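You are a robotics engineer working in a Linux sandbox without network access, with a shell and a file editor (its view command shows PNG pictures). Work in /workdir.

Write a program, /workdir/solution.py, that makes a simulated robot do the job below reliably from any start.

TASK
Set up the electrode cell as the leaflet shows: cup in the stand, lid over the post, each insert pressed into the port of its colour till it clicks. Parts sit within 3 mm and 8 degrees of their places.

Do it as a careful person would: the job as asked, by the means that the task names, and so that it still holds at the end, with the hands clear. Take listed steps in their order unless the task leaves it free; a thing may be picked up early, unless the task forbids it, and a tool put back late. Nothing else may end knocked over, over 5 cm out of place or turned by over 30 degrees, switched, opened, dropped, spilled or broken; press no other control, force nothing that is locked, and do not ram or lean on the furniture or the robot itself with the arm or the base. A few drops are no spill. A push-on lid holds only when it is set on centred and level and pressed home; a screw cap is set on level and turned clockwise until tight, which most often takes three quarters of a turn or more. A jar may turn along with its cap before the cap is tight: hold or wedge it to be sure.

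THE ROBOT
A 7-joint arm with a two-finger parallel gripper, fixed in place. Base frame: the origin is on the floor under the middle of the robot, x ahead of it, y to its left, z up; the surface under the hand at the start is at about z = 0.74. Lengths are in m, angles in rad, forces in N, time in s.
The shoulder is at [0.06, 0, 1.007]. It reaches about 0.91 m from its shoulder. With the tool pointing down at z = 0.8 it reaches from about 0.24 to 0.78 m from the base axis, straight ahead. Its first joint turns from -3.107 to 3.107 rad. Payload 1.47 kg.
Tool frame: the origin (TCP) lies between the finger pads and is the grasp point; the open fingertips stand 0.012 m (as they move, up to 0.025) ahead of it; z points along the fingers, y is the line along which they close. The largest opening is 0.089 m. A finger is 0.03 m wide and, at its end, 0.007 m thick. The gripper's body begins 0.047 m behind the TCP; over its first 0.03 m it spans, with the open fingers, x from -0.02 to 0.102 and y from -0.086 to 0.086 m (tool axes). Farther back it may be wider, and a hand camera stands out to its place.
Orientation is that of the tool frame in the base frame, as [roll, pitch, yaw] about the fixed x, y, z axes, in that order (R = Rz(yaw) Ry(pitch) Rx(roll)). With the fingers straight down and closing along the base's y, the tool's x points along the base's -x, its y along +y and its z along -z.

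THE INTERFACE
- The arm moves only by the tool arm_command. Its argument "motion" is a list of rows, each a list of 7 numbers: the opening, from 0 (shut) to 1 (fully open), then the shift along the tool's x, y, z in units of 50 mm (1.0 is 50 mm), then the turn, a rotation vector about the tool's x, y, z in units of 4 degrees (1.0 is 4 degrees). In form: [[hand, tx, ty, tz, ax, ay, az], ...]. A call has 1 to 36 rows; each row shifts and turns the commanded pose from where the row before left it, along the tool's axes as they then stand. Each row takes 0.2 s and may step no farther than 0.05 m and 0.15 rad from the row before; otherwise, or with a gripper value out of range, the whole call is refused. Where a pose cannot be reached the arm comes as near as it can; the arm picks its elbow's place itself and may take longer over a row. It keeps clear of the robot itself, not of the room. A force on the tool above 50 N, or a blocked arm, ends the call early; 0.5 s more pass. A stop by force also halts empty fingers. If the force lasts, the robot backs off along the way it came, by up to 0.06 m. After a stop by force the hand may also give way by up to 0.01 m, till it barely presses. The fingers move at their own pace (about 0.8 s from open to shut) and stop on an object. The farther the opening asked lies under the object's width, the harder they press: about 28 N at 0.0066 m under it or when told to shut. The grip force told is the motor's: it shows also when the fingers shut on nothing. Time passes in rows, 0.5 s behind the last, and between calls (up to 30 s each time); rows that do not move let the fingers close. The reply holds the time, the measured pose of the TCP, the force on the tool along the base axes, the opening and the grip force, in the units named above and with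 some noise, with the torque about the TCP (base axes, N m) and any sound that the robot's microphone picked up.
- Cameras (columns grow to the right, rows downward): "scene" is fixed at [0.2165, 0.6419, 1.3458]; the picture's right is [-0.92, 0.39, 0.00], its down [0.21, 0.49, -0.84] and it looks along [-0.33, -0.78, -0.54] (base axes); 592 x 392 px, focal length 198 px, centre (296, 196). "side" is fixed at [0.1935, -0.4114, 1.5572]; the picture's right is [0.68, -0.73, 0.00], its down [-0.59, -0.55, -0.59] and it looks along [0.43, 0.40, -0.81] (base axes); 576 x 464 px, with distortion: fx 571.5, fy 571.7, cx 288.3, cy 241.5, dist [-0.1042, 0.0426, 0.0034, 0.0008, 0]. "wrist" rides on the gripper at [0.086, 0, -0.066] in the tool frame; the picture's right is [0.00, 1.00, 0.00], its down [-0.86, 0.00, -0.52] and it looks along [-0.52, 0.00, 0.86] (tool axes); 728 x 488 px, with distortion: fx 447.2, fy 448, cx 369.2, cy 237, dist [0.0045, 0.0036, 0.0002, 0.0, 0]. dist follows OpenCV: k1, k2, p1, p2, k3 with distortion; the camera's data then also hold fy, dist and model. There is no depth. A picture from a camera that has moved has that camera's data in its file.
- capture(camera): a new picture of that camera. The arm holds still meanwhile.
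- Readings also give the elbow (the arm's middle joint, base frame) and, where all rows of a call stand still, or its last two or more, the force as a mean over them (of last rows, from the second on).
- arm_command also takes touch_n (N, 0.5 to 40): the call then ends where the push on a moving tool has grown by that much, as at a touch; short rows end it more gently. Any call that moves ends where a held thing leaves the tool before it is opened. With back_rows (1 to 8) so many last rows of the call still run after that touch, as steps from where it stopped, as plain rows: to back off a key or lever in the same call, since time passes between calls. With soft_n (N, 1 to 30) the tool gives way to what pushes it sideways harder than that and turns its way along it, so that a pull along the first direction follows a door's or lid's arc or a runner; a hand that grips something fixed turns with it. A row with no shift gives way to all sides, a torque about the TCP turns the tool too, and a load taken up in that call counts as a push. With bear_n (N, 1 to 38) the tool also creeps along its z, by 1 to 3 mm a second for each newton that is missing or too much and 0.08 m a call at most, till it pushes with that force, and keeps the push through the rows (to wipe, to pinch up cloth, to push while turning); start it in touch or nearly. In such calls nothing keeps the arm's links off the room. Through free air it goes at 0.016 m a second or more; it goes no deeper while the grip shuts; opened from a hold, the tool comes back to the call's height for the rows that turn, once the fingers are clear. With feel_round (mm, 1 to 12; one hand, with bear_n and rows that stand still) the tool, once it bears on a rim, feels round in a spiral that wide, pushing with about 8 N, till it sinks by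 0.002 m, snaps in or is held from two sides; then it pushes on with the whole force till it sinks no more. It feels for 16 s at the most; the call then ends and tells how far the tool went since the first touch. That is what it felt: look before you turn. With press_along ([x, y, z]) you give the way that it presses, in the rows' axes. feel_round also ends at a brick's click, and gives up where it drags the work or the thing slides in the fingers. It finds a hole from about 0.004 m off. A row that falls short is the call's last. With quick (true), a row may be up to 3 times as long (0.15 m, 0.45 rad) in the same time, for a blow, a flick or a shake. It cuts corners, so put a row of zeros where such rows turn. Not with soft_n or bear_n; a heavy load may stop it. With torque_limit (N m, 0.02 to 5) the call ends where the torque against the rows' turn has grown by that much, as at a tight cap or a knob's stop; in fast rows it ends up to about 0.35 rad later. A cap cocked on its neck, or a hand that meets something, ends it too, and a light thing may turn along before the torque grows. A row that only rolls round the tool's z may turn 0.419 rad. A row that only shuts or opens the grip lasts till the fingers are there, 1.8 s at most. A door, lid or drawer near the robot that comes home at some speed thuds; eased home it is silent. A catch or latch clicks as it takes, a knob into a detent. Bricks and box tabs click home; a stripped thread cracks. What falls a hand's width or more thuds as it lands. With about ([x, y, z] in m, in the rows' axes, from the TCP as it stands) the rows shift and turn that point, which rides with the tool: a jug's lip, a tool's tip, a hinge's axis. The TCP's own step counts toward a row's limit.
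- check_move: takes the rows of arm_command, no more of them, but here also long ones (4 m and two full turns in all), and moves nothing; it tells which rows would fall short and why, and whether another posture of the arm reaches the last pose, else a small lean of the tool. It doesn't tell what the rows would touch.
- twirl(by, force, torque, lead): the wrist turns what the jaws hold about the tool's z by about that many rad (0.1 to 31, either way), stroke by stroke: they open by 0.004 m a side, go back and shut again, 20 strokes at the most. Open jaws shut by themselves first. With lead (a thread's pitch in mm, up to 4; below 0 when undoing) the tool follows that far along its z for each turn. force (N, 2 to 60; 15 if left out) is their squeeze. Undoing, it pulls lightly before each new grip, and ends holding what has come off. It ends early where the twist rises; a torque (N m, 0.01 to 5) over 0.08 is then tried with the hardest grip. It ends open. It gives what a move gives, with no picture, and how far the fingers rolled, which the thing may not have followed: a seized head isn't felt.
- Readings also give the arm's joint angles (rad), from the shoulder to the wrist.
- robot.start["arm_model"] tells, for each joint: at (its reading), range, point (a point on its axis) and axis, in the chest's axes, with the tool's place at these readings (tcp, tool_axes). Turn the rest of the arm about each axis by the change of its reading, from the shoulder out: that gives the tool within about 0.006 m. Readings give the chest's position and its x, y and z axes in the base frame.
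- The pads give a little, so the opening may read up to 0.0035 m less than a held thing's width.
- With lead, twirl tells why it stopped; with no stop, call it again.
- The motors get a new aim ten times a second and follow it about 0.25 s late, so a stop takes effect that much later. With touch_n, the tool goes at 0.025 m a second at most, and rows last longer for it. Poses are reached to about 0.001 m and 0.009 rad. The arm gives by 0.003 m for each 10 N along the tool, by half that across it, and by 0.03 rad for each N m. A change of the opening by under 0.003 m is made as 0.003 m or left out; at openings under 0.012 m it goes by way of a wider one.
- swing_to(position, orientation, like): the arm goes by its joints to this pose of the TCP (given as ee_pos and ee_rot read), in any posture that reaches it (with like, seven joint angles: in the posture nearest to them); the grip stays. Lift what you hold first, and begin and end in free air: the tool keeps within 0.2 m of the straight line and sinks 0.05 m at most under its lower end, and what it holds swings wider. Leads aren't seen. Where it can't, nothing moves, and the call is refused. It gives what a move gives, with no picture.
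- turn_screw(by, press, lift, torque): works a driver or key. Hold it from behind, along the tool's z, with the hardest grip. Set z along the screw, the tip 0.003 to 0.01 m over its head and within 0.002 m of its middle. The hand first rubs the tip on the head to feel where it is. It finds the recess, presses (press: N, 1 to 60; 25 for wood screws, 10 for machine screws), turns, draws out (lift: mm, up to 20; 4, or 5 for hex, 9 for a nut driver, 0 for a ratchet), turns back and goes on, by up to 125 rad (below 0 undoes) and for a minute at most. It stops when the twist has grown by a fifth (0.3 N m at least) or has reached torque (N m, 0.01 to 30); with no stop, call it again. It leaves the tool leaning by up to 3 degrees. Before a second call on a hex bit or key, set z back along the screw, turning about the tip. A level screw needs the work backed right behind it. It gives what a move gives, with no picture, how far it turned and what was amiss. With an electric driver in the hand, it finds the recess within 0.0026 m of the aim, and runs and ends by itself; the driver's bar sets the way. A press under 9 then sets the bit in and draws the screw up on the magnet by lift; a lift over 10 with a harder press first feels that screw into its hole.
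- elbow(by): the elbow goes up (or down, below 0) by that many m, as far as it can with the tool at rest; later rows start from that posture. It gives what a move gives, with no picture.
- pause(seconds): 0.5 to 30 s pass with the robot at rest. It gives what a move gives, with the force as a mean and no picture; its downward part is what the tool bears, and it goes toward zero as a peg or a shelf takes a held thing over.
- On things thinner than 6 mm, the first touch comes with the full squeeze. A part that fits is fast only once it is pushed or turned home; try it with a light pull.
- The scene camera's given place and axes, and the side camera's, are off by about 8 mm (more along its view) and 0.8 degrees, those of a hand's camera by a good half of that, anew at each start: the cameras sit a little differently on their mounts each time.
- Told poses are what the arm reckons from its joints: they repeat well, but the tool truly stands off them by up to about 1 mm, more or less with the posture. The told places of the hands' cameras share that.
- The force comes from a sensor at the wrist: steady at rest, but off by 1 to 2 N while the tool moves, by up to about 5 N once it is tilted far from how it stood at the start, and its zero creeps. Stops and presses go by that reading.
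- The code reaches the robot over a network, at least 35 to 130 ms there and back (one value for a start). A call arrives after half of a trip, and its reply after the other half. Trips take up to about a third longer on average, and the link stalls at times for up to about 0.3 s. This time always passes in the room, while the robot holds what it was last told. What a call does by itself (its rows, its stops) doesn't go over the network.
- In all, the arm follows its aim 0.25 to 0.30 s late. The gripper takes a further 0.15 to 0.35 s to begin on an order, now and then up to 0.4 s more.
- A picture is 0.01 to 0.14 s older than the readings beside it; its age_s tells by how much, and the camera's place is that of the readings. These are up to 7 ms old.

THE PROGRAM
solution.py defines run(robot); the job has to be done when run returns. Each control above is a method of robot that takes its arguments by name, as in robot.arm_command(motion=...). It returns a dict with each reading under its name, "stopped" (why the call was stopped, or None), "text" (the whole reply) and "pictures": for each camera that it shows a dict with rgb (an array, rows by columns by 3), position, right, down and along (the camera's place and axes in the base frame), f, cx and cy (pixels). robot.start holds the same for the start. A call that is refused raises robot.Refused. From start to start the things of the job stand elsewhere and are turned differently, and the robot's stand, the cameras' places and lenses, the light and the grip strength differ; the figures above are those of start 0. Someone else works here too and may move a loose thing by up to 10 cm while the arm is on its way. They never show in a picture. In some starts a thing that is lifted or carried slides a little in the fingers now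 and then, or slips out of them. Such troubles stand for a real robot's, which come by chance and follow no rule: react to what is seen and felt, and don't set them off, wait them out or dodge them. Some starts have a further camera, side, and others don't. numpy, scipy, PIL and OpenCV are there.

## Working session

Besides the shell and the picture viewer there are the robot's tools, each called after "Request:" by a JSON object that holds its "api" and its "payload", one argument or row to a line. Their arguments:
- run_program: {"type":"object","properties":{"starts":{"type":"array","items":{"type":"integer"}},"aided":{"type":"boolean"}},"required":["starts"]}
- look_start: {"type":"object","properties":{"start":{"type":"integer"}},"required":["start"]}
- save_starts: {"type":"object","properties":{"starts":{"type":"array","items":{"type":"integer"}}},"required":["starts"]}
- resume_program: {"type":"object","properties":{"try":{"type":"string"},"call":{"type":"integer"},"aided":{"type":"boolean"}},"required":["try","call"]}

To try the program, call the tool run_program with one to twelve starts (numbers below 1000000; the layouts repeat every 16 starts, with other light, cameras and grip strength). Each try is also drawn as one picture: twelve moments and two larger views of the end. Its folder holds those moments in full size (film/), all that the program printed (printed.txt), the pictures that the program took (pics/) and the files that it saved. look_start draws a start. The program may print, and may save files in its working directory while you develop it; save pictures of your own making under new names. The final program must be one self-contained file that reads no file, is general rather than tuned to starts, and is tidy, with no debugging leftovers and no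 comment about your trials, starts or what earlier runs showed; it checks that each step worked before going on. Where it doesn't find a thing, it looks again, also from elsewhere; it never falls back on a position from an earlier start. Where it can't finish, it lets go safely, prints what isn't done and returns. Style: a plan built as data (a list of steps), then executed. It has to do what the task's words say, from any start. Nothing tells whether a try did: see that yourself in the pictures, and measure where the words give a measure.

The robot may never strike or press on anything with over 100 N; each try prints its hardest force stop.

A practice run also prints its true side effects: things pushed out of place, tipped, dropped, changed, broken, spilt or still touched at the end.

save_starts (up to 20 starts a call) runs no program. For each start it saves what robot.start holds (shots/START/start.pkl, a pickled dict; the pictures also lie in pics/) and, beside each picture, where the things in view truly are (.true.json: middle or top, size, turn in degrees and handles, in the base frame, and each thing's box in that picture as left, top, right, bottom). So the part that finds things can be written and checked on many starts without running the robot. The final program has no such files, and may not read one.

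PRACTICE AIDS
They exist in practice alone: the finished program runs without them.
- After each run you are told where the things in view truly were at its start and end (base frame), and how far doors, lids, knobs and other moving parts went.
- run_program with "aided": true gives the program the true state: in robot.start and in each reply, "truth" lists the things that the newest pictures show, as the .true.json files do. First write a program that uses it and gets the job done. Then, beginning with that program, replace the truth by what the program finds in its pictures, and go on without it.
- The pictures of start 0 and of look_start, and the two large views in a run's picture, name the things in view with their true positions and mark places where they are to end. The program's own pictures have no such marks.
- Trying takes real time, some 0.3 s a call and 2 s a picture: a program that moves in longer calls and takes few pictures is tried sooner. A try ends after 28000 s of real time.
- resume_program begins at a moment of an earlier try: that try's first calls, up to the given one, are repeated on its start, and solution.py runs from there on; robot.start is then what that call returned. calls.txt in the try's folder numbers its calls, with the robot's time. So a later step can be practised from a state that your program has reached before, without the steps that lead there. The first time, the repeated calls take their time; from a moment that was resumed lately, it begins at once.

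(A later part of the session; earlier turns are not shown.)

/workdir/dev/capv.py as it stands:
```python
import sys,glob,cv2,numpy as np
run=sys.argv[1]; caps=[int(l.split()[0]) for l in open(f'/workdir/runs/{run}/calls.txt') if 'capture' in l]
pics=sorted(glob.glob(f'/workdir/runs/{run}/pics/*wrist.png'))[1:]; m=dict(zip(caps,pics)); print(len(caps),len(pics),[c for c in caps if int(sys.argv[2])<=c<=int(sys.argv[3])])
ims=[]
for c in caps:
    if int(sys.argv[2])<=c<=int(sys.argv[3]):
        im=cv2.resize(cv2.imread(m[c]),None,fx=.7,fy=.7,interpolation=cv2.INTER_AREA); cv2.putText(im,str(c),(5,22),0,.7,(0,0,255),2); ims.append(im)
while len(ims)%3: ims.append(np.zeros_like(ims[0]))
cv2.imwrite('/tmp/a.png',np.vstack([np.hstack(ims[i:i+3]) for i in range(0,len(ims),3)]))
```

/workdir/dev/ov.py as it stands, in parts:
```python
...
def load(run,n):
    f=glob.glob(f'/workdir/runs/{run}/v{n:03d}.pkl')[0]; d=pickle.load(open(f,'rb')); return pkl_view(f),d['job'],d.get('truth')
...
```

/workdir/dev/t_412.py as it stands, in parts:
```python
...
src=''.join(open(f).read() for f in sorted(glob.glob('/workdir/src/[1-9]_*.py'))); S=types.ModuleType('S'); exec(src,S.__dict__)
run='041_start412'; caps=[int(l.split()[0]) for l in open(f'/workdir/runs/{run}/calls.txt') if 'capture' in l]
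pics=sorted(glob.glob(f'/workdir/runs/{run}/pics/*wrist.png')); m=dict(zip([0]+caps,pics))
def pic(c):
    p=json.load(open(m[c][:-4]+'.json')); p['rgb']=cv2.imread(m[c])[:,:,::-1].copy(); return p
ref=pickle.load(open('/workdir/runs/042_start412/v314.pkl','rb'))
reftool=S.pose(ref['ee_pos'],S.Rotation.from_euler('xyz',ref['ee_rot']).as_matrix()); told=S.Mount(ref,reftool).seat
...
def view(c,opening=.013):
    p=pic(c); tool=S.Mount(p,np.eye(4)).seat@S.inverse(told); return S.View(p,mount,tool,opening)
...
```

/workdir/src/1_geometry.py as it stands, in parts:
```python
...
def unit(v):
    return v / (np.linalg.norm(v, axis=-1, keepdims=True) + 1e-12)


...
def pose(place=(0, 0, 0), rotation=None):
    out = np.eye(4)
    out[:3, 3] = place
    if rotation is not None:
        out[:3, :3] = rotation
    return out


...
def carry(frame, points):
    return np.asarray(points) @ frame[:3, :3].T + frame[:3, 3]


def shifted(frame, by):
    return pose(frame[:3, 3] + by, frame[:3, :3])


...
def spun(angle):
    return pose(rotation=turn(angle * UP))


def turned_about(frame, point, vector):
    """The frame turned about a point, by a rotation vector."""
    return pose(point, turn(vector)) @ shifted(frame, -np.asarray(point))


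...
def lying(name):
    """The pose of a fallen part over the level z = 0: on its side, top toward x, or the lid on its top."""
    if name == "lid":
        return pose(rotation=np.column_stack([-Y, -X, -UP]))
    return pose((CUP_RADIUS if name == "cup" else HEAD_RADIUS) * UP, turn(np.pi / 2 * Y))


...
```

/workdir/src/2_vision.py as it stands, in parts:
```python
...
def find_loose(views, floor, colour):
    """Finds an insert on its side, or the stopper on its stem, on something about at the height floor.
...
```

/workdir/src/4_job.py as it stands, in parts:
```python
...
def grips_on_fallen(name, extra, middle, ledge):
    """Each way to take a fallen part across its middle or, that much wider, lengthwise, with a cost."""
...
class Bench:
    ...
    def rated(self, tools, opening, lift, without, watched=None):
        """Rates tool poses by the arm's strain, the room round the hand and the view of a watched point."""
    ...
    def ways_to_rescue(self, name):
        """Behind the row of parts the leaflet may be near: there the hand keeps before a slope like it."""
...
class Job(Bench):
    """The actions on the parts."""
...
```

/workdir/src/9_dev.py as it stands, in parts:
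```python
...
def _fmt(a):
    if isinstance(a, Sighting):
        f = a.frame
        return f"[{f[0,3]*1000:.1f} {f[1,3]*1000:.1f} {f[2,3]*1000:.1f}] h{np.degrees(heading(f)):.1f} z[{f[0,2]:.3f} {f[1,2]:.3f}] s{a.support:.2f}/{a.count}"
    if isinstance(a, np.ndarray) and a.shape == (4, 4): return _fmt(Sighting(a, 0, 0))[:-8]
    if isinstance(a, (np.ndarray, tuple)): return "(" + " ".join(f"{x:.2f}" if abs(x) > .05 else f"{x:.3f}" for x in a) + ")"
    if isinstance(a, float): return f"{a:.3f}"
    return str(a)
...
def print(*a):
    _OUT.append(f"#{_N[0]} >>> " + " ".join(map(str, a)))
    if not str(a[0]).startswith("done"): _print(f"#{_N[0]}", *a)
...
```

Request:
{"api": "run_program", "payload": {
  "starts": [424,425,426,427,428,429,430,431,432,433,434,435]
}}

```text
start 424: the program ran to its end; ended at 540 s after 341 calls; force stops 0; side effects: none; picture: runs/043_start424/film.png
truly, at the start (base frame, m): cell stand middle [0.561, -0.007, 0.797], turned 115.0 degrees; glass cell cup middle [0.536, 0.253, 0.78], turned 65.0 degrees; cell lid middle [0.649, 0.245, 0.757], turned -31.0 degrees; port stopper middle [0.583, -0.296, 0.816], turned -89.0 degrees; gas inlet tube middle [0.583, -0.26, 0.803], turned -89.0 degrees; counter electrode middle [0.582, -0.224, 0.812], turned -89.0 degrees; reference electrode middle [0.582, -0.188, 0.819], turned -89.0 degrees; working electrode middle [0.582, -0.152, 0.827], turned -89.0 degrees; electrode holder middle [0.582, -0.224, 0.778], turned -89.0 degrees
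truly, at the end (base frame, m): cell stand middle [0.561, -0.007, 0.797], turned 115.0 degrees; glass cell cup middle [0.565, -0.005, 0.797], turned 85.0 degrees; cell lid middle [0.553, -0.01, 0.834], turned 116.0 degrees; port stopper middle [0.579, 0.002, 0.844], turned -93.0 degrees; gas inlet tube middle [0.562, 0.01, 0.832], turned -93.0 degrees; counter electrode middle [0.575, -0.016, 0.841], turned 150.0 degrees; reference electrode middle [0.549, -0.002, 0.848], turned -124.0 degrees; working electrode middle [0.557, -0.019, 0.855], turned -33.0 degrees; electrode holder middle [0.581, -0.224, 0.778], turned -89.0 degrees; cell leaflet middle [0.832, 0.057, 0.873], turned -91.0 degrees; cell parts board middle [0.61, 0.21, 0.744], turned -90.0 degrees
done: parts found and camera calibrated
done: cup in the stand
done: lid over the post
done: black insert in its port
done: black insert clicked home
done: yellow insert in its port
done: yellow insert clicked home
done: red insert in its port
done: red insert clicked home
done: blue insert in its port
done: blue insert clicked home
done: green insert in its port
done: green insert clicked home
done: hand clear and cell checked

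start 425: the program ran to its end; ended at 529 s after 335 calls; force stops 0; side effects: none; picture: runs/043_start425/film.png
truly, at the start (base frame, m): cell stand middle [0.604, 0.017, 0.797], turned -91.0 degrees; glass cell cup middle [0.663, 0.363, 0.783], turned 66.0 degrees; cell lid middle [0.651, 0.196, 0.758], turned -44.0 degrees; port stopper middle [0.647, -0.28, 0.816], turned -102.0 degrees; gas inlet tube middle [0.654, -0.245, 0.803], turned -102.0 degrees; counter electrode middle [0.662, -0.209, 0.812], turned -102.0 degrees; reference electrode middle [0.669, -0.174, 0.819], turned -102.0 degrees; working electrode middle [0.677, -0.139, 0.826], turned -102.0 degrees; cell parts board middle [0.631, 0.293, 0.744], turned -95.0 degrees
truly, at the end (base frame, m): cell stand middle [0.604, 0.017, 0.797], turned -91.0 degrees; glass cell cup middle [0.599, 0.017, 0.797], turned 67.0 degrees; cell lid middle [0.611, 0.017, 0.834], turned -91.0 degrees; port stopper middle [0.583, 0.017, 0.844], turned -103.0 degrees; gas inlet tube middle [0.594, 0.002, 0.832], turned -73.0 degrees; counter electrode middle [0.594, 0.032, 0.841], turned -72.0 degrees; reference electrode middle [0.611, 0.008, 0.848], turned 4.0 degrees; working electrode middle [0.611, 0.026, 0.855], turned -39.0 degrees; electrode holder middle [0.662, -0.209, 0.778], turned -102.0 degrees; cell leaflet middle [0.898, 0.034, 0.873], turned -86.0 degrees; cell parts board middle [0.631, 0.293, 0.744], turned -95.0 degrees
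done: parts found and camera calibrated
done: cup in the stand
done: lid over the post
done: black insert in its port
done: black insert clicked home
done: yellow insert in its port
done: yellow insert clicked home
done: red insert in its port
done: red insert clicked home
done: blue insert in its port
done: blue insert clicked home
done: green insert in its port
done: green insert clicked home
done: hand clear and cell checked

start 426: the program ran to its end; ended at 601 s after 366 calls; force stops 0; side effects: none; picture: runs/043_start426/film.png
truly, at the start (base frame, m): cell stand middle [0.668, 0.139, 0.797], turned 67.0 degrees; glass cell cup middle [0.631, 0.46, 0.781], turned -134.0 degrees; cell lid middle [0.622, 0.308, 0.757], turned -3.0 degrees; port stopper middle [0.631, -0.134, 0.816], turned -85.0 degrees; gas inlet tube middle [0.628, -0.098, 0.803], turned -85.0 degrees; counter electrode middle [0.625, -0.062, 0.812], turned -85.0 degrees; reference electrode middle [0.621, -0.027, 0.819], turned -85.0 degrees; working electrode middle [0.618, 0.009, 0.827], turned -85.0 degrees; electrode holder middle [0.625, -0.062, 0.778], turned -85.0 degrees
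truly, at the end (base frame, m): cell stand middle [0.668, 0.139, 0.797], turned 67.0 degrees; glass cell cup middle [0.672, 0.136, 0.797], turned -44.0 degrees; cell lid middle [0.66, 0.141, 0.834], turned 65.0 degrees; port stopper middle [0.686, 0.129, 0.844], turned -95.0 degrees; gas inlet tube middle [0.682, 0.147, 0.832], turned 105.0 degrees; counter electrode middle [0.67, 0.12, 0.841], turned -93.0 degrees; reference electrode middle [0.664, 0.149, 0.848], turned -81.0 degrees; working electrode middle [0.656, 0.133, 0.855], turned 72.0 degrees; cell leaflet middle [0.867, 0.157, 0.873], turned -90.0 degrees; electrode holder middle [0.625, -0.062, 0.778], turned -85.0 degrees; cell parts board middle [0.586, 0.353, 0.744], turned -90.0 degrees
done: parts found and camera calibrated
done: cup in the stand
lid over the post: the hand was stopped on its way: stopped in row 5: the held thing left the tool; the commanded pose is now the measured one
done: lid over the post
done: black insert in its port
done: black insert clicked home
done: yellow insert in its port
done: yellow insert clicked home
done: red insert in its port
done: red insert clicked home
done: blue insert in its port
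done: blue insert clicked home
done: green insert in its port
done: green insert clicked home
done: hand clear and cell checked

start 427: the program ran to its end; ended at 566 s after 349 calls; force stops 0; side effects: none; picture: runs/043_start427/film.png
truly, at the start (base frame, m): cell stand middle [0.641, 0.092, 0.797], turned -156.0 degrees; glass cell cup middle [0.59, 0.411, 0.783], turned -99.0 degrees; cell lid middle [0.537, 0.296, 0.753], turned 83.0 degrees; port stopper middle [0.598, -0.213, 0.816], turned -92.0 degrees; gas inlet tube middle [0.599, -0.177, 0.803], turned -92.0 degrees; counter electrode middle [0.6, -0.141, 0.812], turned -92.0 degrees; reference electrode middle [0.602, -0.105, 0.819], turned -92.0 degrees; working electrode middle [0.603, -0.069, 0.827], turned -92.0 degrees; cell parts board middle [0.608, 0.332, 0.744], turned -87.0 degrees
truly, at the end (base frame, m): cell stand middle [0.641, 0.092, 0.797], turned -156.0 degrees; glass cell cup middle [0.639, 0.096, 0.797], turned -157.0 degrees; cell lid middle [0.643, 0.085, 0.834], turned -154.0 degrees; port stopper middle [0.631, 0.11, 0.844], turned -80.0 degrees; gas inlet tube middle [0.623, 0.094, 0.832], turned -91.0 degrees; counter electrode middle [0.649, 0.107, 0.841], turned -156.0 degrees; reference electrode middle [0.635, 0.081, 0.848], turned 145.0 degrees; working electrode middle [0.652, 0.089, 0.855], turned -33.0 degrees; cell leaflet middle [0.85, 0.119, 0.873], turned -95.0 degrees; electrode holder middle [0.599, -0.141, 0.778], turned -92.0 degrees; cell parts board middle [0.608, 0.332, 0.744], turned -87.0 degrees
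done: parts found and camera calibrated
done: cup in the stand
done: lid over the post
done: black insert in its port
done: black insert clicked home
done: yellow insert in its port
done: yellow insert clicked home
done: red insert in its port
done: red insert clicked home
done: blue insert in its port
done: blue insert clicked home
done: green insert in its port
done: green insert clicked home
done: hand clear and cell checked

start 428: the program ran to its end; ended at 585 s after 362 calls; force stops 0; side effects: none; picture: runs/043_start428/film.png
truly, at the start (base frame, m): cell stand middle [0.739, 0.089, 0.797], turned -82.0 degrees; glass cell cup middle [0.718, 0.329, 0.783], turned 86.0 degrees; cell lid middle [0.724, 0.227, 0.757], turned -125.0 degrees; port stopper middle [0.704, -0.178, 0.816], turned -82.0 degrees; gas inlet tube middle [0.699, -0.142, 0.803], turned -82.0 degrees; counter electrode middle [0.693, -0.106, 0.812], turned -82.0 degrees; reference electrode middle [0.688, -0.071, 0.819], turned -82.0 degrees; working electrode middle [0.683, -0.035, 0.827], turned -82.0 degrees
truly, at the end (base frame, m): cell stand middle [0.739, 0.089, 0.797], turned -82.0 degrees; glass cell cup middle [0.733, 0.089, 0.797], turned 86.0 degrees; cell lid middle [0.746, 0.091, 0.834], turned -83.0 degrees; port stopper middle [0.718, 0.087, 0.844], turned -76.0 degrees; gas inlet tube middle [0.73, 0.074, 0.832], turned -66.0 degrees; counter electrode middle [0.727, 0.103, 0.841], turned -76.0 degrees; reference electrode middle [0.747, 0.082, 0.848], turned 30.0 degrees; working electrode middle [0.745, 0.1, 0.855], turned -74.0 degrees; electrode holder middle [0.692, -0.106, 0.778], turned -82.0 degrees; cell leaflet middle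 [0.972, 0.114, 0.873], turned -88.0 degrees; cell parts board middle [0.749, 0.313, 0.744], turned -104.0 degrees
done: parts found and camera calibrated
done: cup in the stand
done: lid over the post
done: black insert in its port
done: black insert clicked home
done: yellow insert in its port
done: yellow insert clicked home
done: red insert in its port
done: red insert clicked home
done: blue insert in its port
done: blue insert clicked home
done: green insert in its port
done: green insert clicked home
done: hand clear and cell checked

start 429: the program ran to its end; ended at 500 s after 308 calls; force stops 0; side effects: none; picture: runs/043_start429/film.png
truly, at the start (base frame, m): cell stand middle [0.531, 0.015, 0.797], turned -108.0 degrees; glass cell cup middle [0.623, 0.297, 0.78], turned 116.0 degrees; cell lid middle [0.557, 0.197, 0.757], turned 28.0 degrees; port stopper middle [0.567, -0.327, 0.816], turned -73.0 degrees; gas inlet tube middle [0.556, -0.292, 0.803], turned -73.0 degrees; counter electrode middle [0.545, -0.258, 0.812], turned -73.0 degrees; reference electrode middle [0.535, -0.224, 0.819], turned -73.0 degrees; working electrode middle [0.524, -0.189, 0.827], turned -73.0 degrees; electrode holder middle [0.545, -0.258, 0.778], turned -73.0 degrees; cell leaflet middle [0.789, -0.003, 0.873], turned -82.0 degrees; cell parts board middle [0.535, 0.217, 0.744], turned -100.0 degrees
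truly, at the end (base frame, m): cell stand middle [0.531, 0.015, 0.797], turned -108.0 degrees; glass cell cup middle [0.526, 0.016, 0.797], turned 118.0 degrees; cell lid middle [0.538, 0.012, 0.834], turned -106.0 degrees; port stopper middle [0.511, 0.02, 0.844], turned -73.0 degrees; gas inlet tube middle [0.517, 0.003, 0.832], turned -89.0 degrees; counter electrode middle [0.525, 0.031, 0.841], turned -90.0 degrees; reference electrode middle [0.535, 0.003, 0.848], turned 31.0 degrees; working electrode middle [0.54, 0.021, 0.855], turned -13.0 degrees; cell parts board middle [0.535, 0.217, 0.744], turned -100.0 degrees; cell leaflet middle [0.789, -0.003, 0.873], turned -82.0 degrees; electrode holder middle [0.545, -0.258, 0.778], turned -73.0 degrees
done: parts found and camera calibrated
done: cup in the stand
done: lid over the post
done: black insert in its port
done: black insert clicked home
done: yellow insert in its port
done: yellow insert clicked home
done: red insert in its port
done: red insert clicked home
done: blue insert in its port
done: blue insert clicked home
done: green insert in its port
done: green insert clicked home
done: hand clear and cell checked

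start 430: the program ran to its end; ended at 560 s after 343 calls; force stops 0; side effects: none; picture: runs/043_start430/film.png
truly, at the start (base frame, m): cell stand middle [0.691, 0.036, 0.797], turned -144.0 degrees; glass cell cup middle [0.779, 0.202, 0.781], turned -5.0 degrees; cell lid middle [0.646, 0.194, 0.755], turned -171.0 degrees; port stopper middle [0.699, -0.259, 0.816], turned -105.0 degrees; gas inlet tube middle [0.708, -0.224, 0.803], turned -105.0 degrees; counter electrode middle [0.718, -0.189, 0.812], turned -105.0 degrees; reference electrode middle [0.727, -0.155, 0.819], turned -105.0 degrees; working electrode middle [0.737, -0.12, 0.827], turned -105.0 degrees; electrode holder middle [0.718, -0.189, 0.778], turned -105.0 degrees
truly, at the end (base frame, m): cell stand middle [0.691, 0.036, 0.797], turned -144.0 degrees; glass cell cup middle [0.688, 0.039, 0.797], turned -34.0 degrees; cell lid middle [0.695, 0.029, 0.834], turned -142.0 degrees; port stopper middle [0.678, 0.051, 0.844], turned -99.0 degrees; gas inlet tube middle [0.673, 0.034, 0.832], turned -79.0 degrees; counter electrode middle [0.696, 0.052, 0.841], turned -129.0 degrees; reference electrode middle [0.688, 0.024, 0.848], turned -83.0 degrees; working electrode middle [0.702, 0.035, 0.855], turned -22.0 degrees; electrode holder middle [0.717, -0.189, 0.778], turned -105.0 degrees; cell parts board middle [0.716, 0.24, 0.744], turned -96.0 degrees; cell leaflet middle [0.962, 0.109, 0.873], turned -92.0 degrees
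done: parts found and camera calibrated
done: cup in the stand
done: lid over the post
done: black insert in its port
done: black insert clicked home
done: yellow insert in its port
done: yellow insert clicked home
done: red insert in its port
done: red insert clicked home
done: blue insert in its port
done: blue insert clicked home
done: green insert in its port
done: green insert clicked home
done: hand clear and cell checked

start 431: the program ran to its end; ended at 540 s after 329 calls; force stops 0; side effects: none; picture: runs/043_start431/film.png
truly, at the start (base frame, m): cell stand middle [0.651, 0.041, 0.797], turned -2.0 degrees; glass cell cup middle [0.659, 0.327, 0.783], turned 14.0 degrees; cell lid middle [0.654, 0.231, 0.757], turned 165.0 degrees; port stopper middle [0.66, -0.281, 0.816], turned -84.0 degrees; gas inlet tube middle [0.656, -0.245, 0.803], turned -84.0 degrees; counter electrode middle [0.652, -0.209, 0.812], turned -84.0 degrees; reference electrode middle [0.649, -0.173, 0.819], turned -84.0 degrees; working electrode middle [0.645, -0.137, 0.827], turned -84.0 degrees; electrode holder middle [0.652, -0.209, 0.778], turned -84.0 degrees
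truly, at the end (base frame, m): cell stand middle [0.651, 0.041, 0.797], turned -2.0 degrees; glass cell cup middle [0.651, 0.035, 0.797], turned -48.0 degrees; cell lid middle [0.651, 0.047, 0.834], turned -4.0 degrees; port stopper middle [0.65, 0.02, 0.844], turned -86.0 degrees; gas inlet tube middle [0.665, 0.029, 0.832], turned -89.0 degrees; counter electrode middle [0.636, 0.031, 0.841], turned -87.0 degrees; reference electrode middle [0.66, 0.047, 0.848], turned -59.0 degrees; working electrode middle [0.642, 0.048, 0.855], turned 152.0 degrees; cell leaflet middle [0.892, 0.071, 0.873], turned -95.0 degrees; electrode holder middle [0.651, -0.209, 0.778], turned -84.0 degrees; cell parts board middle [0.674, 0.275, 0.744], turned -106.0 degrees
done: parts found and camera calibrated
done: cup in the stand
done: lid over the post
done: black insert in its port
done: black insert clicked home
done: yellow insert in its port
done: yellow insert clicked home
done: red insert in its port
done: red insert clicked home
done: blue insert in its port
done: blue insert clicked home
done: green insert in its port
done: green insert clicked home
done: hand clear and cell checked

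start 432: the program ran to its end; ended at 560 s after 335 calls; force stops 0; side effects: none; picture: runs/043_start432/film.png
truly, at the start (base frame, m): cell stand middle [0.562, -0.027, 0.797], turned 176.0 degrees; glass cell cup middle [0.573, 0.269, 0.783], turned 103.0 degrees; cell lid middle [0.598, 0.128, 0.757], turned -105.0 degrees; port stopper middle [0.583, -0.34, 0.816], turned -98.0 degrees; gas inlet tube middle [0.588, -0.304, 0.803], turned -98.0 degrees; counter electrode middle [0.593, -0.269, 0.812], turned -98.0 degrees; reference electrode middle [0.598, -0.233, 0.819], turned -98.0 degrees; working electrode middle [0.602, -0.197, 0.827], turned -98.0 degrees; electrode holder middle [0.593, -0.269, 0.778], turned -98.0 degrees
truly, at the end (base frame, m): cell stand middle [0.562, -0.027, 0.797], turned 176.0 degrees; glass cell cup middle [0.563, -0.022, 0.797], turned 43.0 degrees; cell lid middle [0.562, -0.034, 0.834], turned 177.0 degrees; port stopper middle [0.564, -0.006, 0.844], turned -103.0 degrees; gas inlet tube middle [0.548, -0.016, 0.832], turned -102.0 degrees; counter electrode middle [0.578, -0.018, 0.841], turned -100.0 degrees; reference electrode middle [0.553, -0.034, 0.848], turned -69.0 degrees; working electrode middle [0.571, -0.035, 0.855], turned -40.0 degrees; cell leaflet middle [0.808, 0.031, 0.873], turned -90.0 degrees; electrode holder middle [0.593, -0.268, 0.778], turned -98.0 degrees; cell parts board middle [0.61, 0.219, 0.744], turned -79.0 degrees
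done: parts found and camera calibrated
done: cup in the stand
done: lid over the post
done: black insert in its port
done: black insert clicked home
done: yellow insert in its port
done: yellow insert clicked home
done: red insert in its port
done: red insert clicked home
done: blue insert in its port
done: blue insert clicked home
done: green insert in its port
done: green insert clicked home
done: hand clear and cell checked

start 433: the program ran to its end; ended at 522 s after 325 calls; force stops 0; side effects: none; picture: runs/043_start433/film.png
truly, at the start (base frame, m): cell stand middle [0.611, 0.097, 0.797], turned -114.0 degrees; glass cell cup middle [0.516, 0.414, 0.781], turned -31.0 degrees; cell lid middle [0.521, 0.249, 0.757], turned -29.0 degrees; port stopper middle [0.579, -0.233, 0.816], turned -96.0 degrees; gas inlet tube middle [0.583, -0.197, 0.803], turned -96.0 degrees; counter electrode middle [0.587, -0.162, 0.812], turned -96.0 degrees; reference electrode middle [0.591, -0.126, 0.819], turned -96.0 degrees; working electrode middle [0.595, -0.09, 0.827], turned -96.0 degrees; electrode holder middle [0.587, -0.162, 0.778], turned -96.0 degrees
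truly, at the end (base frame, m): cell stand middle [0.611, 0.097, 0.797], turned -114.0 degrees; glass cell cup middle [0.606, 0.098, 0.797], turned -45.0 degrees; cell lid middle [0.617, 0.094, 0.834], turned -112.0 degrees; port stopper middle [0.591, 0.104, 0.844], turned -90.0 degrees; gas inlet tube middle [0.595, 0.087, 0.832], turned -90.0 degrees; counter electrode middle [0.606, 0.114, 0.841], turned -105.0 degrees; reference electrode middle [0.613, 0.085, 0.848], turned 0.0 degrees; working electrode middle [0.62, 0.102, 0.855], turned -40.0 degrees; cell leaflet middle [0.816, 0.146, 0.873], turned -89.0 degrees; electrode holder middle [0.587, -0.161, 0.778], turned -96.0 degrees; cell parts board middle [0.544, 0.31, 0.744], turned -73.0 degrees
done: parts found and camera calibrated
done: cup in the stand
done: lid over the post
done: black insert in its port
done: black insert clicked home
done: yellow insert in its port
done: yellow insert clicked home
done: red insert in its port
done: red insert clicked home
done: blue insert in its port
done: blue insert clicked home
done: green insert in its port
done: green insert clicked home
done: hand clear and cell checked

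start 434: the program ran to its end; ended at 670 s after 381 calls; force stops 0; side effects: none; picture: runs/043_start434/film.png
truly, at the start (base frame, m): cell stand middle [0.561, 0.141, 0.797], turned 9.0 degrees; glass cell cup middle [0.585, 0.444, 0.783], turned 18.0 degrees; cell lid middle [0.618, 0.287, 0.757], turned -86.0 degrees; port stopper middle [0.568, -0.184, 0.816], turned -75.0 degrees; gas inlet tube middle [0.559, -0.149, 0.803], turned -75.0 degrees; counter electrode middle [0.55, -0.115, 0.812], turned -75.0 degrees; reference electrode middle [0.541, -0.08, 0.819], turned -75.0 degrees; working electrode middle [0.532, -0.045, 0.827], turned -75.0 degrees; electrode holder middle [0.55, -0.115, 0.778], turned -75.0 degrees
truly, at the end (base frame, m): cell stand middle [0.561, 0.141, 0.797], turned 9.0 degrees; glass cell cup middle [0.561, 0.136, 0.797], turned 78.0 degrees; cell lid middle [0.559, 0.149, 0.834], turned 7.0 degrees; port stopper middle [0.563, 0.121, 0.844], turned 113.0 degrees; gas inlet tube middle [0.576, 0.133, 0.832], turned -83.0 degrees; counter electrode middle [0.547, 0.13, 0.841], turned -83.0 degrees; reference electrode middle [0.568, 0.15, 0.848], turned -55.0 degrees; working electrode middle [0.55, 0.148, 0.855], turned 172.0 degrees; electrode holder middle [0.55, -0.115, 0.778], turned -75.0 degrees; cell leaflet middle [0.817, 0.213, 0.873], turned -97.0 degrees; cell parts board middle [0.56, 0.359, 0.744], turned -88.0 degrees
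done: parts found and camera calibrated
done: cup in the stand
done: lid over the post
black insert in its port: the hand was stopped on its way: stopped in row 7: the held thing left the tool; the commanded pose is now the measured one
done: black insert in its port
done: black insert clicked home
done: yellow insert in its port
done: yellow insert clicked home
done: red insert in its port
done: red insert clicked home
done: blue insert in its port
done: blue insert clicked home
done: green insert in its port
done: green insert clicked home
done: hand clear and cell checked

start 435: the program ran to its end; ended at 723 s after 537 calls; force stops 0; side effects: none; picture: runs/043_start435/film.png
truly, at the start (base frame, m): cell stand middle [0.707, -0.06, 0.797], turned 36.0 degrees; glass cell cup middle [0.707, 0.201, 0.783], turned -11.0 degrees; cell lid middle [0.6, 0.236, 0.755], turned 72.0 degrees; port stopper middle [0.645, -0.363, 0.816], turned -82.0 degrees; gas inlet tube middle [0.64, -0.328, 0.803], turned -82.0 degrees; counter electrode middle [0.635, -0.292, 0.812], turned -82.0 degrees; reference electrode middle [0.63, -0.256, 0.819], turned -82.0 degrees; working electrode middle [0.625, -0.221, 0.827], turned -82.0 degrees; electrode holder middle [0.635, -0.292, 0.778], turned -82.0 degrees
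truly, at the end (base frame, m): cell stand middle [0.707, -0.06, 0.797], turned 36.0 degrees; glass cell cup middle [0.71, -0.065, 0.797], turned -57.0 degrees; cell lid middle [0.703, -0.055, 0.834], turned 34.0 degrees; port stopper middle [0.718, -0.078, 0.844], turned -77.0 degrees; gas inlet tube middle [0.669, -0.163, 0.747], turned 29.0 degrees; counter electrode middle [0.635, -0.292, 0.812], turned -82.0 degrees; reference electrode middle [0.63, -0.256, 0.819], turned -82.0 degrees; working electrode middle [0.625, -0.221, 0.827], turned -82.0 degrees; electrode holder middle [0.635, -0.292, 0.778], turned -82.0 degrees; cell leaflet middle [0.912, -0.002, 0.873], turned -90.0 degrees; cell parts board middle [0.659, 0.17, 0.744], turned -96.0 degrees
done: parts found and camera calibrated
done: cup in the stand
done: lid over the post
done: black insert in its port
done: black insert clicked home
yellow insert in its port: the hand was stopped on its way: stopped in row 10: the held thing left the tool; the commanded pose is now the measured one
yellow insert in its port: the hand has no room to take the yellow
yellow insert in its port: the yellow was not found
yellow insert in its port: the hand has no room to take the yellow
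yellow insert in its port: the yellow was not found
yellow insert in its port: the hand has no room to take the yellow
yellow insert in its port: the yellow was not found
yellow insert in its port: the hand has no room to take the yellow
yellow insert in its port: the yellow was not found
yellow insert in its port: the hand has no room to take the yellow
not done: yellow insert in its port; yellow insert clicked home; red insert in its port; red insert clicked home; blue insert in its port; blue insert clicked home; green insert in its port; green insert clicked home; hand clear and cell checked
```

```bash
cd /workdir; grep -n capture runs/043_start435/calls.txt | awk '{print $1}' | cut -d: -f2 | tr '\n' ' ' | cut -c1-330; echo; python3 dev/capv.py 043_start435 128 150
```

```text
4 7 10 13 16 19 22 25 28 31 34 38 43 47 50 62 68 73 77 89 94 99 107 121 151 156 160 164 166 169 173 175 178 180 183 185 188 190 193 195 198 200 203 205 208 210 213 215 218 220 223 225 228 230 233 235 238 240 243 245 250 252 254 257 259 262 266 268 271 273 276 278 281 283 286 288 291 293 296 298 301 303 306 308 311 313 316 318 32

173 173 []Traceback (most recent call last):
  File "/workdir/dev/capv.py", line 9, in <module>
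    cv2.imwrite('/tmp/a.png',np.vstack([np.hstack(ims[i:i+3]) for i in range(0,len(ims),3)]))
                             ~~~~~~~~~^^^^^^^^^^^^^^^^^^^^^^^^^^^^^^^^^^^^^^^^^^^^^^^^^^^^^^
    return _nx.concatenate(arrs, 0, dtype=dtype, casting=casting)
           ~~~~~~~~~~~~~~~^^^^^^^^^^^^^^^^^^^^^^^^^^^^^^^^^^^^^^^
ValueError: need at least one array to concatenate
```

View /tmp/a.png

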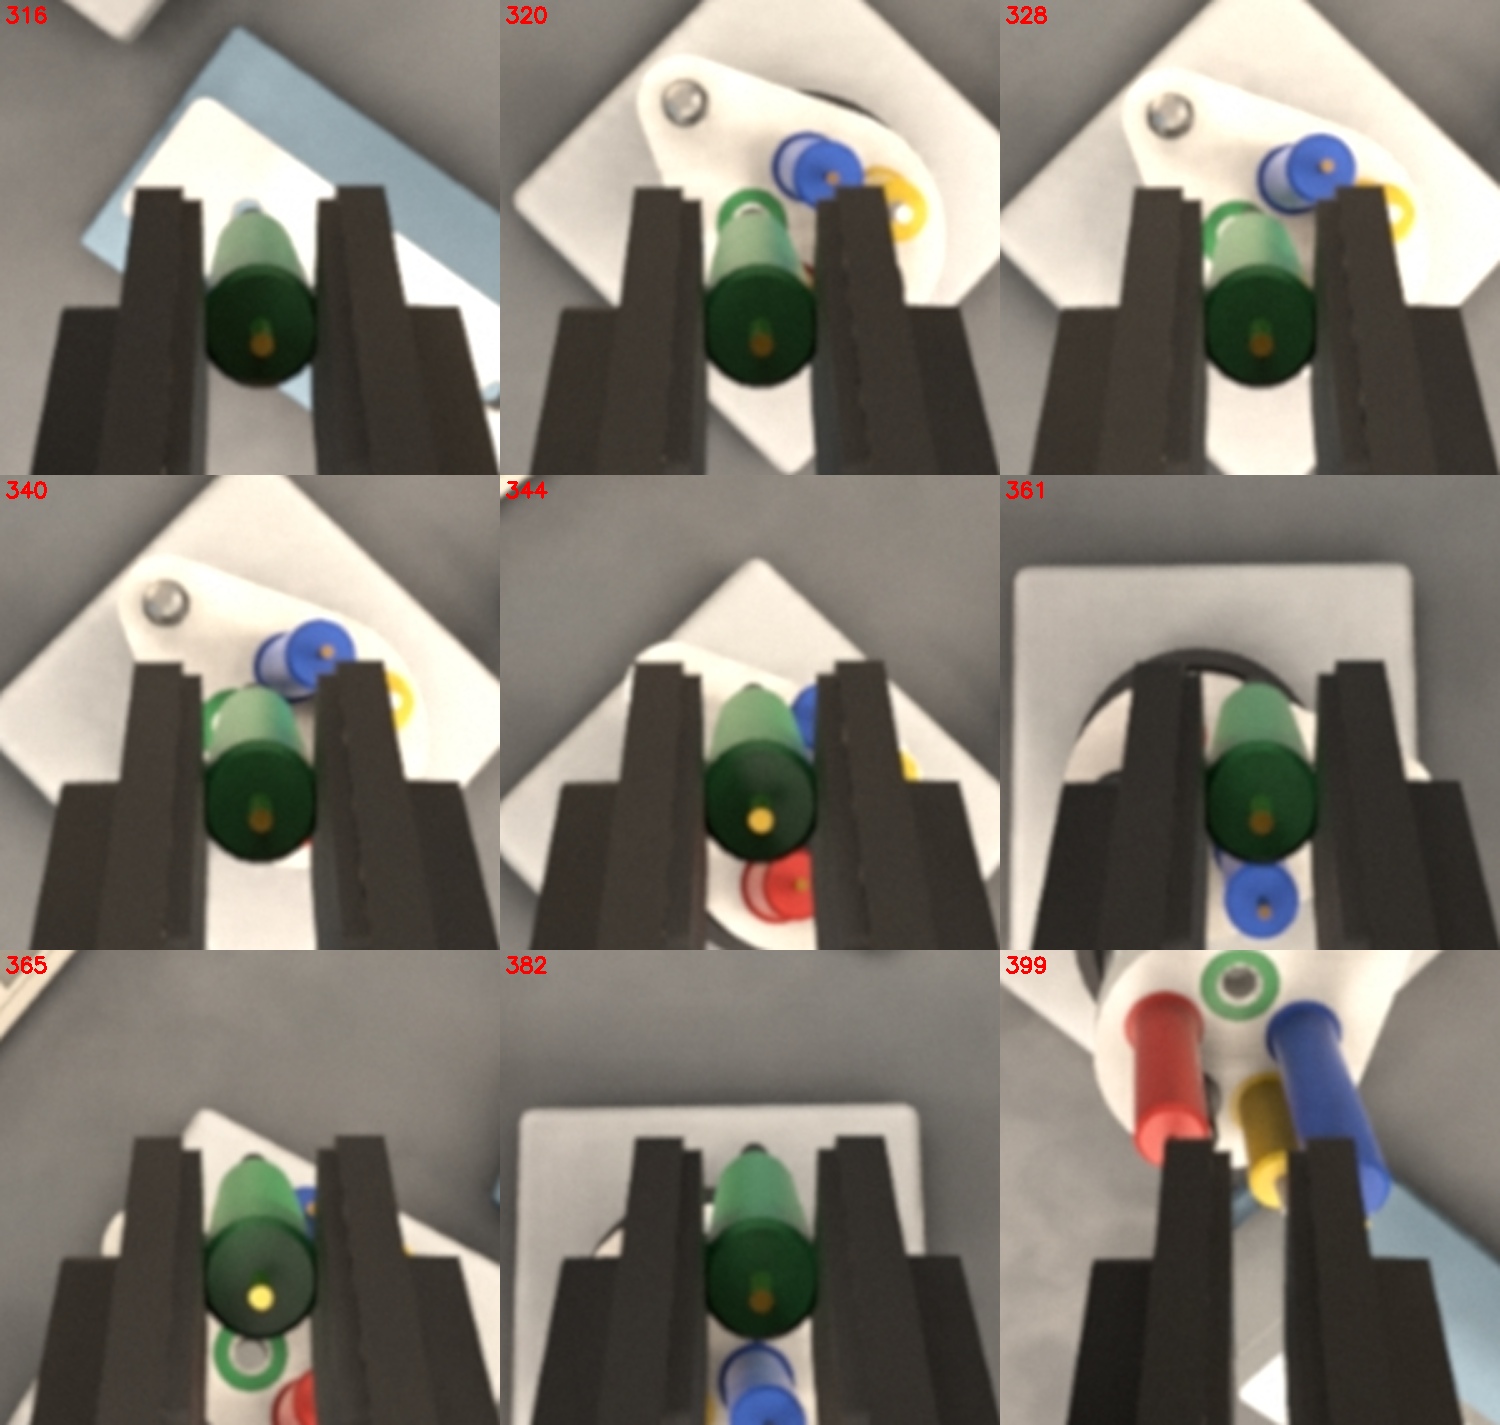

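```bash
cd /workdir; python3 dev/capv.py 043_start435 160 173 2>&1 | tail -1; python3 - <<'EOF'
import cv2
im=cv2.imread('/tmp/a.png'); cv2.imwrite('/tmp/a.png',im[:342])
EOF
```

```text
173 173 [160, 164, 166, 169, 173]
```

View /tmp/a.png

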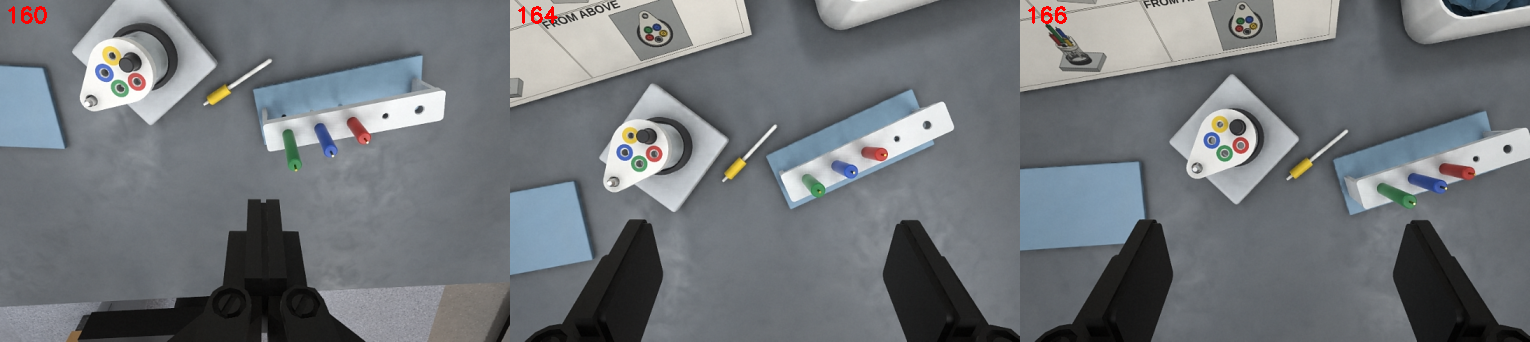

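```bash
cd /workdir/dev; sed -e "s/041_start412/043_start435/; s#042_start412/v314.pkl#033_start355/'+sorted(glob.glob('/workdir/runs/033_start355/v*.pkl'))[-1][-8:]+'#" t_412.py | sed '/__main__/,$d' > t_435.py; cat > t_tmp.py <<'EOF'
from t_435 import *
st=pickle.load(open('/workdir/shots/0/start.pkl','rb'))
j=S.Job(types.SimpleNamespace(start=st)); vars(j).update(ref['job']); j.held=None; j.blocked=[]
V=[view(c,.0888) for c in (13,16,19,22,25,28,31,34)]
p=pic(0); t0=S.pose(); 
print(j.seated,{k:S._fmt(v)[:24] for k,v in j.where.items()})
s=S.find_loose([view(164,.0888),view(166,.0888)],.748,'yellow'); print(S._fmt(s))
f=s.frame; ax=S.unit(f[:3,2]*(1,1,0)); mid=np.array([.669,-.163,.74])
j.where['yellow']=f=S.shifted(S.spun(np.arctan2(ax[1],ax[0])),mid+ax*(.064-.039)/2)@S.lying('yellow'); j.fell['yellow']=f
pickle.dump(vars(j)|{'arm':None,'find_lying_cup':None},open('/tmp/j435.pkl','wb'))
print('now',round(min(c for _,c in j.ways_to_rescue('yellow')),1))
for middle in (.015,0.003,-.02,-.035,-.05):
    row=[]
    for skew in (0,.3,-.3,.6,-.6):
        grips=S.grips_on_fallen('yellow',0,middle,0); c0=S.carry(f,middle*S.UP)
        r=j.rated([S.turned_about(f@g,c0,skew*S.UP) for g,_ in grips],.03,.05,'yellow'); row.append(round(min(a[1]+b[1] for a,b in zip(grips,r)),1))
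    print(middle,row)
EOF
python3 t_tmp.py
```

```text
['cup', 'lid', 'black'] {'stand': '[710.2 -63.5 761.7] h36.', 'cup': '[709.9 -63.7 833.7] h-30', 'lid': '[711.7 -63.1 844.3] h37.', 'yellow': '[639.6 -327.2 815.3] h-0', 'red': '[634.8 -291.4 815.1] h-0', 'blue': '[629.8 -255.7 815.1] h-0', 'green': '[625.0 -219.9 815.2] h-0', 'black': '[721.2 -75.4 844.3] h37.'}
NoneTraceback (most recent call last):
  File "/workdir/dev/t_tmp.py", line 8, in <module>
    f=s.frame; ax=S.unit(f[:3,2]*(1,1,0)); mid=np.array([.669,-.163,.74])
      ^^^^^^^
AttributeError: 'NoneType' object has no attribute 'frame'
```

```bash
cd /workdir && cmp solution.py old/solution_043.py && echo same && wc solution.py && python3 -m py_compile solution.py && echo ok && grep -n -i -E "open\(|pickle|truth|imwrite|start [0-9]|trial|debug" solution.py
```

```text
same
 1735 10343 84981 solution.py
ok
567:        trials = [fit([view], outline, pose((*place[:2], floor), turn(angle * UP)), UPRIGHT, (8, 5))
569:        square = max(trials, key=lambda s: s.support).frame
570:        trials = [fit([view], outline, square @ spun(angle), UPRIGHT, (9, 5, 3, 2))
572:        sightings.append(max(trials, key=lambda s: s.support))
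673:    TRIALS = [[pose((x, y, z), turn(angle * UP)) for x, y, z, angle in itertools.product(*ranges)] for ranges in (
682:        for trials in self.TRIALS:
683:            spots = spot @ np.array([np.eye(4), *trials])
```

```bash
cd /workdir && ls && ls -t runs 2>/dev/null | head -15; sed -n 1,60p solution.py
```

```text
__pycache__
dev
old
pics
runs
shots
solution.py
src
start0
043_start434
043_start435
043_start426
043_start428
043_start427
043_start432
043_start430
043_start433
043_start431
043_start424
043_start425
043_start429
042_start412
041_start412
041_start414
"""Sets up the electrode cell: cup in the stand, lid over the post, five inserts in their ports.

All seeing is done with the wrist camera: outlines of the known parts are fitted to the edges
in its pictures. Poses are 4x4 matrices in the base frame; lengths are in m.
"""
import copy
import itertools
from collections import namedtuple
from contextlib import suppress
from functools import partial

import cv2
import numpy as np
from scipy.spatial.transform import Rotation

# ---------------------------------------------------------------- the parts

BENCH_Z = 0.74
BOARD_HEIGHT = 0.008

# Stand: origin in the middle of the ring's floor, y toward the post.
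PLATE_HALF, PLATE_SHIFT, PLATE_HEIGHT = 0.0593, 0.005, 0.022
RING_OUTER, RING_INNER, RING_HEIGHT = 0.0348, 0.02825, 0.0201
POST_OFFSET, POST_RADIUS, POST_HEIGHT = 0.043, 0.0038, 0.092

# Cup: origin in the middle of the rim.
CUP_RADIUS, CUP_WALL, CUP_BORE, CUP_HEIGHT = 0.0276, 0.0262, 0.0249, 0.070

# Lid: origin on the top face amid the ports, y toward the hole for the post.
LID_RADIUS, TAB_RADIUS, LID_HEIGHT, LID_FLANGE = 0.029, 0.011, 0.019, 0.0118
PORT_CIRCLE, PORT_RADIUS, POST_HOLE = 0.0155, 0.0083, 0.0046

# Inserts: origin under the head, where it rests on the rack or the lid.
HEAD_RADIUS = 0.0064
RACK_HEIGHT = 0.0755
Insert = namedtuple("Insert", "head stem stem_radius pin port_angle port_bore hue")
INSERTS = {
    "black": Insert(0.016, 0.0153, 0.0040, 0.000, 270, 0.0056, None),
    "yellow": Insert(0.030, 0.064, 0.0025, 0.009, 342, 0.0042, 50),
    "red": Insert(0.044, 0.060, 0.00295, 0.009, 198, 0.0046, 0),
    "blue": Insert(0.058, 0.060, 0.00295, 0.009, 54, 0.0046, 224),
    "green": Insert(0.072, 0.060, 0.0031, 0.009, 126, 0.0048, 135),
}
COLOURS = [name for name, part in INSERTS.items() if part.hue is not None]

# ---------------------------------------------------------------- geometry

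X, Y, UP = np.eye(3)


class Trouble(Exception):
    """A step did not go as it should."""


class Blocked(Trouble):
    """The arm did not get to a pose: it is out of reach, or something is in the way."""


def unit(v):
    return v / (np.linalg.norm(v, axis=-1, keepdims=True) + 1e-12)
```

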